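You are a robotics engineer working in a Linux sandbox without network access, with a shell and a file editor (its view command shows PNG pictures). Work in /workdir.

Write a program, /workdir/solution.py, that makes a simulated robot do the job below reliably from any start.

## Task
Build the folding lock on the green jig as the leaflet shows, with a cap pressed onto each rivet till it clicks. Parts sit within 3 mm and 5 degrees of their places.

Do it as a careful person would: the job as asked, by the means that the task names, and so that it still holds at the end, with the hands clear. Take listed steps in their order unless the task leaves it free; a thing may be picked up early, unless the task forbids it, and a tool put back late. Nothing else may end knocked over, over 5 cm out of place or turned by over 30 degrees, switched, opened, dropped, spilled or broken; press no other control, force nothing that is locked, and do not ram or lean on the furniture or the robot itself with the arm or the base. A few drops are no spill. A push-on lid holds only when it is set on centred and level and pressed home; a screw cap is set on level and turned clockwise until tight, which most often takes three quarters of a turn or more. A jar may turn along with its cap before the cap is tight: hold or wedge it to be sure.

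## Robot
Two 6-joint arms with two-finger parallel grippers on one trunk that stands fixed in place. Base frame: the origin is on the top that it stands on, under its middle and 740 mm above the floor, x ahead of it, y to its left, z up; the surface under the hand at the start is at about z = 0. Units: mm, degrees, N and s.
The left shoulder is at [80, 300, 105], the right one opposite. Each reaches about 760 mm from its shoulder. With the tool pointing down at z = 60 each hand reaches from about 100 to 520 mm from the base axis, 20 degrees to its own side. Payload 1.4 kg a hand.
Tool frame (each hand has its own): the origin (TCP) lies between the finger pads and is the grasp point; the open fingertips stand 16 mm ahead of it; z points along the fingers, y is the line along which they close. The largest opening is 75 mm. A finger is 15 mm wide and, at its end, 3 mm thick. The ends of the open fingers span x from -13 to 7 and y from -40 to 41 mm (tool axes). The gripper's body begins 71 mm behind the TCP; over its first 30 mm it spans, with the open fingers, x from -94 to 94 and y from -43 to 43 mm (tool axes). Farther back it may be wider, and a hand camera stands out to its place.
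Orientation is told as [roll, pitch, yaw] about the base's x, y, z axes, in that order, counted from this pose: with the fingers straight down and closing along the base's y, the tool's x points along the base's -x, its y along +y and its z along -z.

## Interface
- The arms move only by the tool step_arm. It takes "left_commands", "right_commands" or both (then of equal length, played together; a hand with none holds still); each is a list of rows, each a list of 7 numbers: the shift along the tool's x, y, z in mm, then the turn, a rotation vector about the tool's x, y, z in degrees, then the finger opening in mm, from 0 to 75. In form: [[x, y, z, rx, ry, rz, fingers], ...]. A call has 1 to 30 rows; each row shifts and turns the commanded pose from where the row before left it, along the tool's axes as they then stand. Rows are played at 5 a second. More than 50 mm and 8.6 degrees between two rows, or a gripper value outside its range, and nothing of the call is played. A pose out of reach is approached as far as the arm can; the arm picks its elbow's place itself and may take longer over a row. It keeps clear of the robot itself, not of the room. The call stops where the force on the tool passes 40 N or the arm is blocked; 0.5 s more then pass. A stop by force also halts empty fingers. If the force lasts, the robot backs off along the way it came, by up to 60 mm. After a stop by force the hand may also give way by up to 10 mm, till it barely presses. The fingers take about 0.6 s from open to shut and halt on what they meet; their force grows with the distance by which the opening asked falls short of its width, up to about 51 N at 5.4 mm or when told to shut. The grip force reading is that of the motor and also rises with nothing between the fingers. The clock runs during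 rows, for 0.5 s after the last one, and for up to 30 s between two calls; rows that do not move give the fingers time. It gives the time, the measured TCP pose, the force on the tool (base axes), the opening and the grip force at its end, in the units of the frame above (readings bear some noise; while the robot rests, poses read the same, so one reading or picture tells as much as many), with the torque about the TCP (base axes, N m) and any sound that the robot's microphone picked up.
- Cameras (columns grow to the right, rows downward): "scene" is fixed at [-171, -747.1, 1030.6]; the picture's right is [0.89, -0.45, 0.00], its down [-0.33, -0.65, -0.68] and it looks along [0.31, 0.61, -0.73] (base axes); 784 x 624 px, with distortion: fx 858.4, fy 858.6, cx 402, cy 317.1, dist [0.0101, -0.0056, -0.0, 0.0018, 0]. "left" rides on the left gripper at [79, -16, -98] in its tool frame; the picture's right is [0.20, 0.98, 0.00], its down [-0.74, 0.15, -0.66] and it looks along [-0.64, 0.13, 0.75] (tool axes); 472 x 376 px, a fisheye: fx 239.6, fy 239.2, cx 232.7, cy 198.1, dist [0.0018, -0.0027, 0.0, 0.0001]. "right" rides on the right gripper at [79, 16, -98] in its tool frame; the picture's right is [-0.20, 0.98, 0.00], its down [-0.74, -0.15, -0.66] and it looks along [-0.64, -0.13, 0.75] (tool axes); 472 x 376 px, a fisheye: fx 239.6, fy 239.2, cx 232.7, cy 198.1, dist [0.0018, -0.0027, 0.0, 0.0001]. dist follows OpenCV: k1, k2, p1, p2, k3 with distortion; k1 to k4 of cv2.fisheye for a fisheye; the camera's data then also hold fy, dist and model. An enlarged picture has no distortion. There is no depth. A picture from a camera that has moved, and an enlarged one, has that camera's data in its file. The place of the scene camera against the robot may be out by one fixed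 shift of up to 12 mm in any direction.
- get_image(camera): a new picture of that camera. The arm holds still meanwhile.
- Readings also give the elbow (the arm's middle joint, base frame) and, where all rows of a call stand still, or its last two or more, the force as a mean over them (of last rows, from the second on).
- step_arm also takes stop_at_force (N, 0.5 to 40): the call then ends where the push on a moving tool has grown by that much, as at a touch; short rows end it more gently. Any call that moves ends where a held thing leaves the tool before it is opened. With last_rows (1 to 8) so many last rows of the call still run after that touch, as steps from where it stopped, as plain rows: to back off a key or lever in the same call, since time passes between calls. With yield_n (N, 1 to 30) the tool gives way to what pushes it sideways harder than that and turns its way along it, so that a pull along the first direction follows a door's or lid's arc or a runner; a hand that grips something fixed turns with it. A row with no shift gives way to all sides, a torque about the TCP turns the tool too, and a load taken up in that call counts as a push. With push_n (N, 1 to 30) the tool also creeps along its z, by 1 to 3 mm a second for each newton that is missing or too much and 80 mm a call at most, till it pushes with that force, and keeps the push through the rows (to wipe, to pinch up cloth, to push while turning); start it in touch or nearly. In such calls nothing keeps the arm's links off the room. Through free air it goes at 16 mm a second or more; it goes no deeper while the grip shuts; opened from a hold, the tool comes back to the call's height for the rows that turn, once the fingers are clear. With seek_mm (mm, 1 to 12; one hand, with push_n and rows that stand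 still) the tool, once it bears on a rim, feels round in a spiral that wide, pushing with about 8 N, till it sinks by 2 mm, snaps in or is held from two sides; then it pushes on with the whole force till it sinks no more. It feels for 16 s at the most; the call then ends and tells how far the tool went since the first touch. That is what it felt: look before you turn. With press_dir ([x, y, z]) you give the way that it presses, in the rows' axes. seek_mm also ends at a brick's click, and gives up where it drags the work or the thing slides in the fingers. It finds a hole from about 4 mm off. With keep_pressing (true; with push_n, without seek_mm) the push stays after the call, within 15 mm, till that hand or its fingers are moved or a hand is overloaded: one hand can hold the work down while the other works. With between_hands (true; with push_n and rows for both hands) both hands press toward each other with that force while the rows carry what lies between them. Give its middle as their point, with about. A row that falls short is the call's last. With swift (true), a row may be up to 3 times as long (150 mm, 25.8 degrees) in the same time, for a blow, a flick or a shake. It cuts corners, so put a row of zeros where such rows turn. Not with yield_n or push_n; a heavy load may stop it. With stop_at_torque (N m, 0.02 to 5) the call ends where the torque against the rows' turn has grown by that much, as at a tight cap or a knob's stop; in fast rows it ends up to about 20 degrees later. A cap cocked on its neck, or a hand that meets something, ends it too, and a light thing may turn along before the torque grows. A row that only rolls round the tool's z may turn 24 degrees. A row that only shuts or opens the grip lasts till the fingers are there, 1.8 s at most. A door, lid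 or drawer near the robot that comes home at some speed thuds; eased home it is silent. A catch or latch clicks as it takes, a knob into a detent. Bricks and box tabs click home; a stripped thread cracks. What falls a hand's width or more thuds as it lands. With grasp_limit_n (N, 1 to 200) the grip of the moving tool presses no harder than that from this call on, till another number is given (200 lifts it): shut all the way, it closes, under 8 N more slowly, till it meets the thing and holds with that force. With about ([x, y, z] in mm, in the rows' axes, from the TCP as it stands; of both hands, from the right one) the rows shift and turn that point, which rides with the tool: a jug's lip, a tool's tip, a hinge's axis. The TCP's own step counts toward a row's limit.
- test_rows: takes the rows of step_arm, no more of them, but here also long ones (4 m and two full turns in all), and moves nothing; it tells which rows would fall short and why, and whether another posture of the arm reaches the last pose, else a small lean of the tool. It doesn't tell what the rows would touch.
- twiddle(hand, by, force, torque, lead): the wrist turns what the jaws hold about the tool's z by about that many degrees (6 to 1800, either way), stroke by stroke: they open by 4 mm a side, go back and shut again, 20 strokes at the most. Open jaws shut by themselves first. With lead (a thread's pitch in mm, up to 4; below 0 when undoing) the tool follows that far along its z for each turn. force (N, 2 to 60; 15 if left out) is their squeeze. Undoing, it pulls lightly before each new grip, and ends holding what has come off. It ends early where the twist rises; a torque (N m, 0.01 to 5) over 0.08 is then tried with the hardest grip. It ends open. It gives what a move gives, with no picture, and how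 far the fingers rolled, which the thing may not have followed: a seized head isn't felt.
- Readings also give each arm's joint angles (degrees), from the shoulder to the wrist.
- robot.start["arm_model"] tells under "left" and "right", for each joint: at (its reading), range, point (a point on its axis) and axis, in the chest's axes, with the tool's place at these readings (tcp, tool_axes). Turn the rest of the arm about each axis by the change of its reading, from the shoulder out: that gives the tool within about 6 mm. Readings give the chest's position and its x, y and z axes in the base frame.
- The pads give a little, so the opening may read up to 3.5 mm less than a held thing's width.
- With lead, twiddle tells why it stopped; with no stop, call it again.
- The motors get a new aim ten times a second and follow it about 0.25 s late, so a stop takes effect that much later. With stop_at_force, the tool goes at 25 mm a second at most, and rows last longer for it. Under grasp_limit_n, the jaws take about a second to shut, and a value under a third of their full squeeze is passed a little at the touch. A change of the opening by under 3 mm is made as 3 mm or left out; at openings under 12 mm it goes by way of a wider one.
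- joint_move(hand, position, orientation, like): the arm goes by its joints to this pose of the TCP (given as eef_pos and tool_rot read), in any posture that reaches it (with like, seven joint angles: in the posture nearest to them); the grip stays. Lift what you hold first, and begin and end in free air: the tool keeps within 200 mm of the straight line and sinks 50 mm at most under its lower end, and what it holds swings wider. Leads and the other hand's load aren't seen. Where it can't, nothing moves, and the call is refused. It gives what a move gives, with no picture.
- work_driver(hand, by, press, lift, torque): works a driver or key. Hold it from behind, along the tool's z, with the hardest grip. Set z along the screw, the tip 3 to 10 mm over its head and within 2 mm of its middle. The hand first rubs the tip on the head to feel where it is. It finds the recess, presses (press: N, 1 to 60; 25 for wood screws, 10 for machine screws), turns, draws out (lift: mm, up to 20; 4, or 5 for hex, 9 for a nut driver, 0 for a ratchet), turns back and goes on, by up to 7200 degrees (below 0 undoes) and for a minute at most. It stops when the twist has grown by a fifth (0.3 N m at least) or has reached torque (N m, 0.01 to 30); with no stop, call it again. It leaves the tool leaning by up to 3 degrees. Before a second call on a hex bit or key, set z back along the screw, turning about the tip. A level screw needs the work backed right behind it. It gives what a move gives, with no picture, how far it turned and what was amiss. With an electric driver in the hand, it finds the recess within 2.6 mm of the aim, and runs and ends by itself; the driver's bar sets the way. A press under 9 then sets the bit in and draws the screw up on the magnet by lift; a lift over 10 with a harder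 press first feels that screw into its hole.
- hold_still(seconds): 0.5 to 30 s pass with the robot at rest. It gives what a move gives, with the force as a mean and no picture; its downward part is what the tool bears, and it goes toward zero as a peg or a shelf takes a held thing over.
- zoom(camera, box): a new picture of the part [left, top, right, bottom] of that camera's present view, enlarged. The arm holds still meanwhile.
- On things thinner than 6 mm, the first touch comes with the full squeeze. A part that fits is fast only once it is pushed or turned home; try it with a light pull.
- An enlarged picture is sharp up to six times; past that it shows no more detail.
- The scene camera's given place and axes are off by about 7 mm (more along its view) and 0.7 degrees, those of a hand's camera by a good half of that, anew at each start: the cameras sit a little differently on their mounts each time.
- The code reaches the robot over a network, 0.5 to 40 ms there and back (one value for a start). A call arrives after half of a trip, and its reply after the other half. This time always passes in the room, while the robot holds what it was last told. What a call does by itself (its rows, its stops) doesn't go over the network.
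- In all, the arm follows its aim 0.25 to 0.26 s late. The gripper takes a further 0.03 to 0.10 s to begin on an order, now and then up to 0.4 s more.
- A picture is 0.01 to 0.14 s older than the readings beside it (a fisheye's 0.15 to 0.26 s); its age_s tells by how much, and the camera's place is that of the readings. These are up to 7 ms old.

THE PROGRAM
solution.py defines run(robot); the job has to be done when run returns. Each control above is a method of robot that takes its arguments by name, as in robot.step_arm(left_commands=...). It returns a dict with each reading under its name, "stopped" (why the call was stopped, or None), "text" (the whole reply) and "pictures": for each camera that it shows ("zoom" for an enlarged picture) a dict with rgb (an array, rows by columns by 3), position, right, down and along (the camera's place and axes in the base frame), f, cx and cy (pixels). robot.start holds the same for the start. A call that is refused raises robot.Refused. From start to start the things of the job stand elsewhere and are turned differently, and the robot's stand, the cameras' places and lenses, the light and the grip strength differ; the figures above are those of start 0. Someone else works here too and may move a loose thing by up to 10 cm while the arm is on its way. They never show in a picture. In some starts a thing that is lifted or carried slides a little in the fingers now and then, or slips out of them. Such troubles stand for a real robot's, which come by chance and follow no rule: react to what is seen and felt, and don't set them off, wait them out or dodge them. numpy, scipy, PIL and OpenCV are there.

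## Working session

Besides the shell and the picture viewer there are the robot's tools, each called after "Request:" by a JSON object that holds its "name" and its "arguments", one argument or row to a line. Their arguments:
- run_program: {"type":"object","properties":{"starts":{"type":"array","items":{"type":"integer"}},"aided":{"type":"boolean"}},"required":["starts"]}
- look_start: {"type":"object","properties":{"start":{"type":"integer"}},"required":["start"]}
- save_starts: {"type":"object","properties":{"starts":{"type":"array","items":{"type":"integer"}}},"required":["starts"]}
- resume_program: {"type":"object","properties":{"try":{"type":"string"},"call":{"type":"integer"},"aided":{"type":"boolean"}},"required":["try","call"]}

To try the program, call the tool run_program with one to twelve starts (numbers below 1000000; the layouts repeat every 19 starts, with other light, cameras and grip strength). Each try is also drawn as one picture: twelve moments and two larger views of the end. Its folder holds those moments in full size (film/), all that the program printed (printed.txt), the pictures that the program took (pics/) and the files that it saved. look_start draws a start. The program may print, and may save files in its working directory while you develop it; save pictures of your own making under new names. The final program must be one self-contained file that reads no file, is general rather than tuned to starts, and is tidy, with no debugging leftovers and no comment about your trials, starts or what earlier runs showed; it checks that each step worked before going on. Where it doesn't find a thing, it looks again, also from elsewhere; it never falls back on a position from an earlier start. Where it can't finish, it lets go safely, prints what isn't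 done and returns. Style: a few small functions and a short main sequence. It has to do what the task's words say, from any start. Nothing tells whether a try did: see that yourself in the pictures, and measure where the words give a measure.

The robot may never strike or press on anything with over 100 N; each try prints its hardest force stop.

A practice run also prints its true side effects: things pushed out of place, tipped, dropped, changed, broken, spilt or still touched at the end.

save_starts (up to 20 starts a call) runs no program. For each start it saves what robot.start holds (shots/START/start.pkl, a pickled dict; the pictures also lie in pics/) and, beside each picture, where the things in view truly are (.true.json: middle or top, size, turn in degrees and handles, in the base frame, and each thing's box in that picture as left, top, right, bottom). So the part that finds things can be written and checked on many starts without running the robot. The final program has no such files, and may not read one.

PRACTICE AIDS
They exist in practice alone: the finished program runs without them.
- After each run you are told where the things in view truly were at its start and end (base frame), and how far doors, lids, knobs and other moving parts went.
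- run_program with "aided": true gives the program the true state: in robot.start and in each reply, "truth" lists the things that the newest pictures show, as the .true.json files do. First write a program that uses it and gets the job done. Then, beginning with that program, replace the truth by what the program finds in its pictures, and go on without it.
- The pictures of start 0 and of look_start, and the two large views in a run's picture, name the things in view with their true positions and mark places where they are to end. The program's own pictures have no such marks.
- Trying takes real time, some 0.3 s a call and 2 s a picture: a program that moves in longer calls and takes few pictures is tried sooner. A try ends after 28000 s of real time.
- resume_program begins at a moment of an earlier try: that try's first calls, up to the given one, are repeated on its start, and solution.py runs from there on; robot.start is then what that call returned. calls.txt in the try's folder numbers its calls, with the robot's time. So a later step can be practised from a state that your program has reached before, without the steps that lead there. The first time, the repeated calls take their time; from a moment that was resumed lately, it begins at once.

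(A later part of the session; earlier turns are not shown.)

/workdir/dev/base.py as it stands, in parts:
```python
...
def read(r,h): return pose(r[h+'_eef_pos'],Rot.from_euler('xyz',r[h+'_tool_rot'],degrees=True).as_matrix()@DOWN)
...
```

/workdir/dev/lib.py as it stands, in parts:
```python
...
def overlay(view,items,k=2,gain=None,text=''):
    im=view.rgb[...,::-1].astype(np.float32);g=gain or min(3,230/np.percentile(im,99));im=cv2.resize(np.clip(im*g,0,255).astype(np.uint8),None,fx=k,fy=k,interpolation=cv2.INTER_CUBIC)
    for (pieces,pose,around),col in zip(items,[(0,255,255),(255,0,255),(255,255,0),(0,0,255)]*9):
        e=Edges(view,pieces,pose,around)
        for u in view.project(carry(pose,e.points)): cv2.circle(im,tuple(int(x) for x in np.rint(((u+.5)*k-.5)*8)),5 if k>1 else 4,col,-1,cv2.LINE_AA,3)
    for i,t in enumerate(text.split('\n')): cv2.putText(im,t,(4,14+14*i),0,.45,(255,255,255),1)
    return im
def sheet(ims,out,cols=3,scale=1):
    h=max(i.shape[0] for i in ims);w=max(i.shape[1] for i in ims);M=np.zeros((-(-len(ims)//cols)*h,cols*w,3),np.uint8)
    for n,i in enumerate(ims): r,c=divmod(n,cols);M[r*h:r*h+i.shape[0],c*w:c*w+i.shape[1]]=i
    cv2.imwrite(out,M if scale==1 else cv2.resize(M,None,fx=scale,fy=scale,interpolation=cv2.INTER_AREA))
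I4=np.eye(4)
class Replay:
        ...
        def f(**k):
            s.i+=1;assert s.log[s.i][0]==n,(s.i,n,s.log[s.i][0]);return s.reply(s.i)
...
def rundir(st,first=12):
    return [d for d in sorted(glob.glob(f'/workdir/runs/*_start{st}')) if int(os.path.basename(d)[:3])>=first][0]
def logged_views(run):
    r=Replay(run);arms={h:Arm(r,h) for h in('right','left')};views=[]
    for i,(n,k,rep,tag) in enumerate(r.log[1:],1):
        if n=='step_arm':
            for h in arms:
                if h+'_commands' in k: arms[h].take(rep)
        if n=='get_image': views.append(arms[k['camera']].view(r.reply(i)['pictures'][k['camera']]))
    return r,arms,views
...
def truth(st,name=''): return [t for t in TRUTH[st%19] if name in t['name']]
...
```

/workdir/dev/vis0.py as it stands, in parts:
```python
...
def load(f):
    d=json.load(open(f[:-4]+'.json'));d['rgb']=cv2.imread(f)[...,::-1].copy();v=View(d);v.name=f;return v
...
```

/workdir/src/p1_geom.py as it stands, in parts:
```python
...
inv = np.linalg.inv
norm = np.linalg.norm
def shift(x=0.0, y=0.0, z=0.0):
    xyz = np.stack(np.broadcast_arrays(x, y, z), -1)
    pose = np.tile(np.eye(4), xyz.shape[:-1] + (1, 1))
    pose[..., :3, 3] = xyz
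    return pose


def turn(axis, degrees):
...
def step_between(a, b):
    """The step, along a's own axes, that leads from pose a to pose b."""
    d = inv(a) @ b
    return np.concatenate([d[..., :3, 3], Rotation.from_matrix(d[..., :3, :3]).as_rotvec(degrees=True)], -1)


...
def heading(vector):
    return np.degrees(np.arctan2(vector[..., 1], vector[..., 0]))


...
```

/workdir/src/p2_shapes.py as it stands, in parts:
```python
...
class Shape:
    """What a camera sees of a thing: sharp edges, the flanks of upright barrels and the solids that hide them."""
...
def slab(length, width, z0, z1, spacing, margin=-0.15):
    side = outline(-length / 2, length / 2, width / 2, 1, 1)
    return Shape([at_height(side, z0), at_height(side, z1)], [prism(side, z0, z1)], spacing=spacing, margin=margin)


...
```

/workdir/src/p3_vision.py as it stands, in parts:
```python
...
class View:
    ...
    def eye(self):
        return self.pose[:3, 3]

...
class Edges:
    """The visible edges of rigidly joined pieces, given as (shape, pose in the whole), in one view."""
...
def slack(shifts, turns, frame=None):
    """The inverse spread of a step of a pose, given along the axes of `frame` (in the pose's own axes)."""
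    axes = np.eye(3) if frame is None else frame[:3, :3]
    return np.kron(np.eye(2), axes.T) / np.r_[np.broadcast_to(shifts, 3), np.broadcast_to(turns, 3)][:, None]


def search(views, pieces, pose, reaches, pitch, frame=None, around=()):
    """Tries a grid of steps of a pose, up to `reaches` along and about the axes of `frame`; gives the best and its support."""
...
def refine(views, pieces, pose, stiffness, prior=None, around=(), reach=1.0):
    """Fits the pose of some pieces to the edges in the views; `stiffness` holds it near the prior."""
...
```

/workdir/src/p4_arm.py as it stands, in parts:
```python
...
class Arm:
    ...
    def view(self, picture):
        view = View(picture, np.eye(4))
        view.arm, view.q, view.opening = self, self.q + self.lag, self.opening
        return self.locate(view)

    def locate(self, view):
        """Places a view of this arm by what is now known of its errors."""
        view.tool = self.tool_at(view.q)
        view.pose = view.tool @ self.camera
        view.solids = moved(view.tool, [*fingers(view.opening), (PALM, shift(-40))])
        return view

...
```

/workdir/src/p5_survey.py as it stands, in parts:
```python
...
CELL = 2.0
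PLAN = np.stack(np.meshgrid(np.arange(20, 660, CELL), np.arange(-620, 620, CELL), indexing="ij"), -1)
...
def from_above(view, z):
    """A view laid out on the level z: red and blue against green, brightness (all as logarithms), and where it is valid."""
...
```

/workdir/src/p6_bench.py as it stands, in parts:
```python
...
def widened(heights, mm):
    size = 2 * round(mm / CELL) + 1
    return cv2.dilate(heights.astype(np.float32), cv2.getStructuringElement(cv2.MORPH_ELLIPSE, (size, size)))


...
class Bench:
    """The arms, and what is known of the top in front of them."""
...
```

View /workdir/tmp/m.png

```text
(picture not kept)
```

```bash
cd /workdir; cat >> dev/lib.py <<'E'
def calibrated(st,first=14):
    r,arms,views=logged_views(rundir(st,first));cal,jig=pickle.load(open(f'/workdir/tmp/cal{st}.pkl','rb'))
    for h,a in arms.items(): a.mount,a.errors=cal[h]
    for v in views: v.arm.locate(v)
    b=Bench(r);b.arms=[arms['right'],arms['left']];b.jig=jig
    T=truth(st,'jig')[0];b.W=jig@inv(shift(*T['centre'][:2])@turn(Z,T['yaw']))
    return b,views
def show_plan(m):
    m=np.nan_to_num(m,nan=0);g=m[...,2];im=np.exp(np.dstack([m[...,1]+g,g,m[...,0]+g]))
    return np.clip(im*220/np.percentile(im,99),0,255).astype(np.uint8)[::-1,::-1].copy()
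def plan_px(p,k=1):
    c=(np.asarray(p)[...,:2]-PLAN[0,0])/CELL;return np.stack([(PLAN.shape[1]-1-c[...,1]+.5)*k-.5,(PLAN.shape[0]-1-c[...,0]+.5)*k-.5],-1)
E
cat > dev/s12.py <<'E'
exec(open('dev/lib.py').read())
import warnings;warnings.simplefilter('ignore')
def mosaic(views,z):
    L=[]
    for v in views:
        p,seen=from_above(v,z)
        L.append(np.where((seen&(norm(PLAN-v.eye[:2],axis=-1)<330))[...,None],p,np.nan))
    return np.nanmedian(L,0)
ims=[]
for st in [20,21,22,26,32,36]:
    b,views=calibrated(st);t=time.time();m=mosaic(views,8);print(time.time()-t)
    ims.append(show_plan(m))
sheet(ims,'tmp/m.png',2,1.25)
E
python3 dev/s12.py
```

```text
2.0550220012664795
1.6353745460510254
1.5335164070129395
1.8105027675628662
2.1871845722198486
1.6011323928833008
```

View /workdir/tmp/m.png

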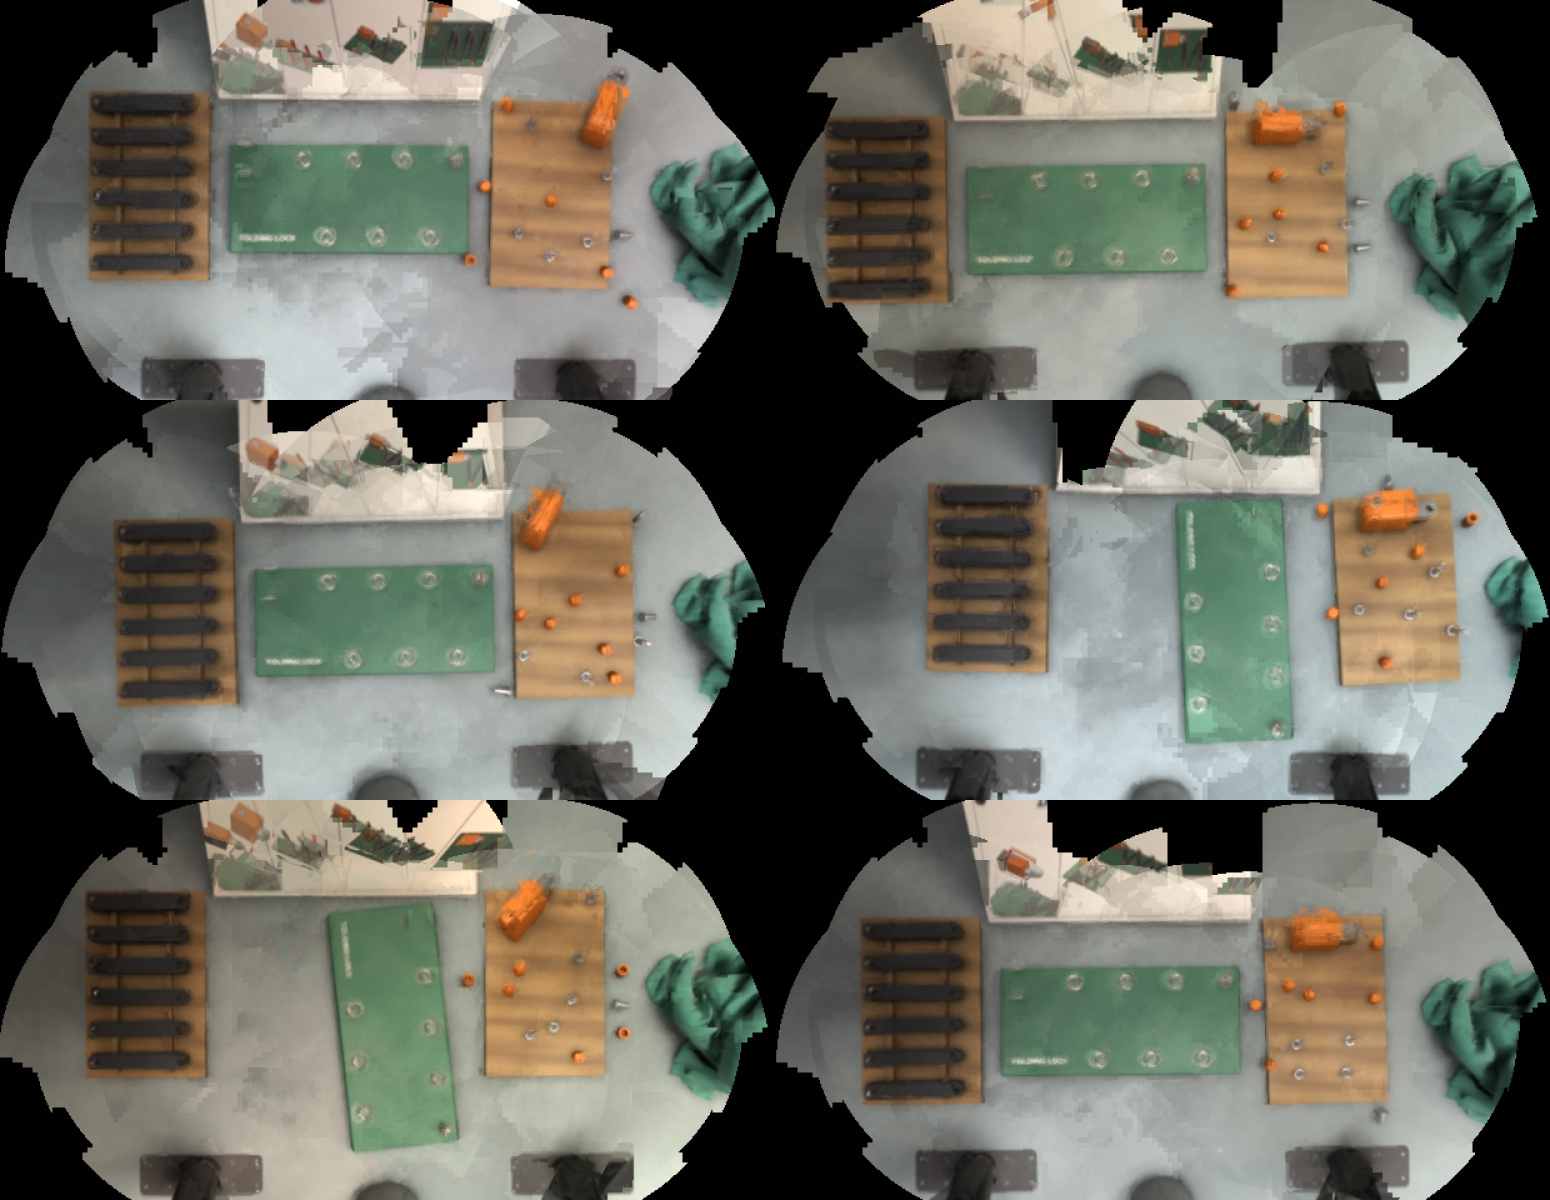

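```bash
cd /workdir; cat > src/p7_scan.py <<'E'
# ---------------------------------------------------------------- mapping the top

def mosaic(views, z):
    """The top on the level z, from the nearest views, in tints and brightness against the bare top."""
    pictures, seen = (np.array(a) for a in zip(*(from_above(view, z) for view in views)))
    distances = np.array([norm(PLAN - view.eye[:2], axis=-1) for view in views])
    distances[~seen] = 1000
    used = (distances < np.minimum(450, distances.min(0) + 130))
    ranked = np.sort(np.where(used[..., None], pictures, np.inf), 0)
    picture = np.take_along_axis(ranked, np.maximum(0, used.sum(0) - 1)[None, ..., None] // 2, 0)[0]
    seen = used.any(0)
    bare = seen & (PLAN[..., 0] < 400)
    return np.where(seen[..., None], picture - np.median(picture[bare], 0), 0)


def blobs(mask, least, closing=0.0):
    """The patches of a mask that cover at least so many square mm."""
    if closing:
        mask = widened(widened(mask, closing) == 0, closing) == 0
    count, labels, stats, _ = cv2.connectedComponentsWithStats(mask.astype(np.uint8))
    return [labels == i for i in range(1, count) if stats[i, 4] * CELL ** 2 > least]


def box_pose(mask):
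    """The middle of the box around a patch, with x along its length."""
    (x, y), (length, width), yaw = cv2.minAreaRect(PLAN[mask].astype(np.float32))
    return shift(x, y) @ turn(Z, yaw + 90 * (length < width))
E
cat > dev/s12.py <<'E'
exec(open('dev/lib.py').read())
ims=[]
for st in [20,21,22,26,32,36,23,25]:
    b,views=calibrated(st);t=time.time();m=mosaic(views,8)
    im=show_plan(m);ims.append(im)
    wood=(m[...,0]-m[...,1]>0.35)&(m[...,0]<0.7)
    wood=widened(widened(~wood,4)==0,4)>0
    for blob in blobs(wood,15000,22):
        r=cv2.minAreaRect(PLAN[blob].astype(np.float32));p=box_pose(blob)
        cv2.polylines(im,[np.rint(plan_px(cv2.boxPoints(r))).astype(np.int32)],True,(0,255,255))
        near=sorted(views,key=lambda v:norm(v.eye[:2]-p[:2,3]))[:6]
        S=[(slab(300,190,0.3,9,5),I4)]
        p,_=search(near,S,p,[14,14,0,0,0,4],2.5);f=refine(near,S,p,slack([9,9,.01],[.01,.01,3]),reach=2);f=refine(near,S,f.pose,slack([9,9,.01],[.01,.01,3]),reach=1)
        # per-edge offsets
        out=[]
        for a,c in(((150,-90),(150,90)),((-150,-90),(-150,90)),((-145,95),(145,95)),((-145,-95),(145,-95))):
            e=Shape([np.array([[*a,9.],[*c,9.]])],spacing=3);g=refine(near,[(e,I4)],f.pose,slack([4,4,.01],.01),reach=1.5);s=step_between(f.pose,g.pose)
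            out.append(s[0]*np.sign(a[0]) if a[0]==c[0] else s[1]*np.sign(a[1]))
        print(st,np.round(r[1]),(inv(b.W)@f.pose)[:2,3],'%.1f'%heading((inv(b.W)@f.pose)[:3,0]),'%.2f'%f.match,np.array(out))
sheet(ims,'tmp/m.png',2,1.0)
E
python3 dev/s12.py
```

```text
20 [240. 345.] [ 366.28 -259.65] 178.8 0.46 [-0.02 -3.68 -1.43 -0.19]
20 [190. 298.] [375.51 385.66] 179.9 0.67 [-0.05 -0.48 -0.22 -0.  ]
21 [300. 193.] [325.13 435.45] -0.0 0.69 [-0.14 -1.33 -0.52 -0.15]
21 [194. 312.] [ 324.71 -205.68] 180.0 0.49 [-0.29 -0.3  -0.19 -0.07]
22 [297. 192.] [324.48 335.5 ] 0.1 0.51 [-0.44 -1.98 -1.75 -0.44]
22 [192. 336.] [ 327.9  -303.92] 179.9 0.43 [-0.1  -3.05 -0.15 -1.23]
26 [310. 251.] [ 363.28 -372.13] 3.6 0.50 [-0.78 -1.21  0.14 -2.7 ]
26 [193. 299.] [378.5  285.39] 179.9 0.62 [-0.4  -1.1  -0.55 -0.35]
32 [315. 260.] [ 376.28 -255.48] 0.6 0.44 [-2.6  -0.26 -0.2  -1.09]
32 [190. 296.] [375.82 385.23] 180.0 0.66 [-0.24 -1.3  -0.29 -1.22]
36 [303. 215.] [ 322.44 -263.25] 1.3 0.46 [-2.57 -0.66 -1.39 -0.14]
36 [299. 191.] [325.49 385.51] 0.1 0.61 [-1.75 -0.29 -1.31 -0.26]
23 [194. 377.] [ 344.86 -304.18] 179.9 0.37 [-0.04 -3.29 -0.1  -2.  ]
23 [190. 298.] [324.51 334.74] 180.0 0.50 [-1.92 -0.34 -0.5  -1.31]
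25 [210. 371.] [ 393.44 -155.68] 179.9 0.50 [ 0.08  1.06 -0.86 -0.11]
25 [193. 299.] [375.12 485.63] -179.9 0.66 [-0.16 -0.13  0.28  0.57]
```

View /workdir/tmp/m.png

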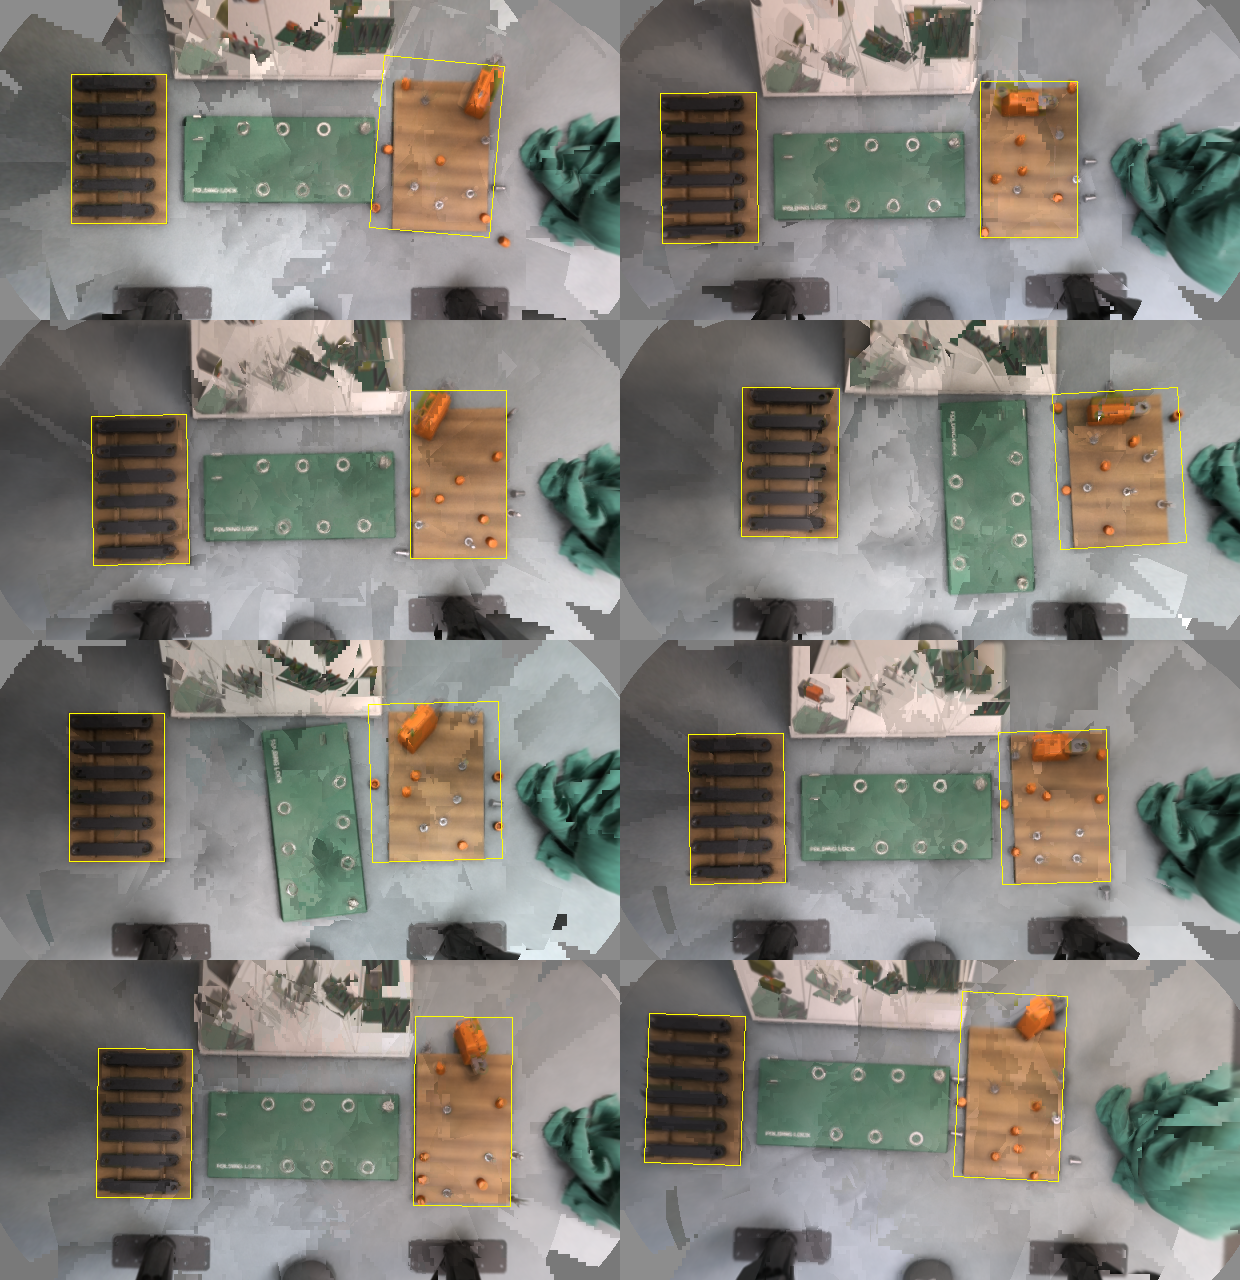

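```bash
cd /workdir; cat > dev/s13.py <<'E'
exec(open('dev/lib.py').read())
def leaf(w,lean=60,h=300,z=0.,t=3):
    up=np.array([np.cos(np.radians(lean)),0,np.sin(np.radians(lean))])
    a,b=np.array([0,-w/2,z]),np.array([0,w/2,z])
    return Shape([np.array([a+h*up,a,b,b+h*up])],spacing=5)
b,views=calibrated(21)
p=b.W@shift(435,115)
ims=[overlay(v,[([(leaf(420),I4)],p,())],1) for v in views]
k=np.argsort([-Edges(v,[(leaf(420),I4)],p).count for v in views])
sheet([overlay(views[i],[([(leaf(420),I4)],p,())],2,text=str(i)) for i in [k[0],k[2],1,4]],'tmp/m.png',2,.8)
E
python3 dev/s13.py
```

```text
(no output)
```

View /workdir/tmp/m.png

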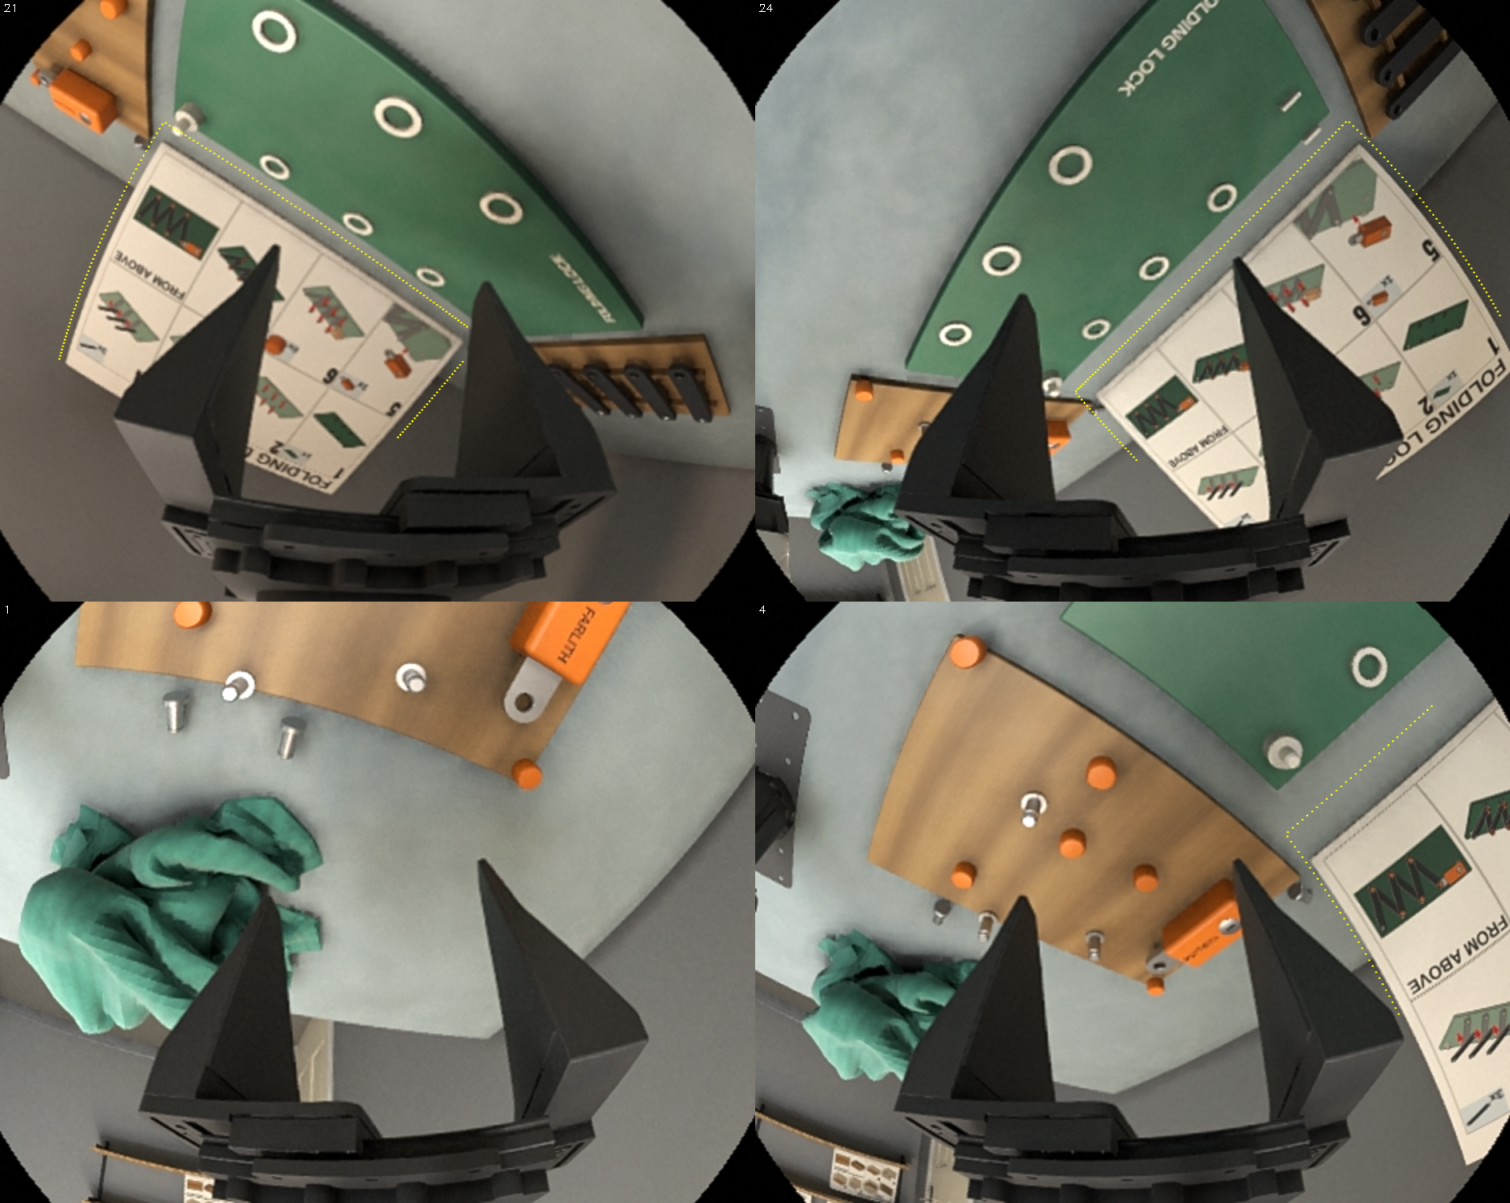

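```bash
cd /workdir; cat > dev/s13.py <<'E'
exec(open('dev/lib.py').read())
def leaf(w=420,lean=60,h=297,z=0.):
    up=np.array([np.cos(np.radians(lean)),0,np.sin(np.radians(lean))])
    a,b=np.array([0,-w/2,z]),np.array([0,w/2,z])
    return Shape([np.array([a+h*up,a,b,b+h*up,a+h*up])],spacing=5)
ims=[]
for st,x,y in((21,460,115),(20,510,65),(22,460,15),(26,510,-35),(32,510,65),(36,460,65)):
    b,views=calibrated(st)
    p=b.W@shift(x,y);S=[(leaf(),I4)]
    p,s=search(views,S,p,[30,30,0,0,0,0],4)
    for reach in(6,3,1.5): f=refine(views,S,p,slack(20,5),reach=reach);p=f.pose
    print(st,step_between(b.W,p),'%.2f %.2f'%(s,f.match))
    if st==21:
        k=np.argsort([-Edges(v,S,p).count for v in views]);ims=[overlay(views[i],[(S,p,())],2,text=str(i)) for i in [k[0],4]]
sheet(ims,'tmp/m.png',2,.8)
E
python3 dev/s13.py
```

```text
21 [468.45 115.53   4.5   -0.04  -0.48  -0.09] 0.72 0.83
20 [518.39  65.27   4.26   0.13  -0.56   0.06] 0.70 0.86
22 [468.26  15.38   4.75  -0.02  -0.47   0.02] 0.69 0.86
26 [519.2  -35.75   4.55   0.01  -0.54  -0.24] 0.67 0.83
32 [517.93  65.26   4.82   0.01  -0.1    0.06] 0.70 0.87
36 [468.55  65.51   4.33  -0.03  -0.46   0.01] 0.71 0.88
```

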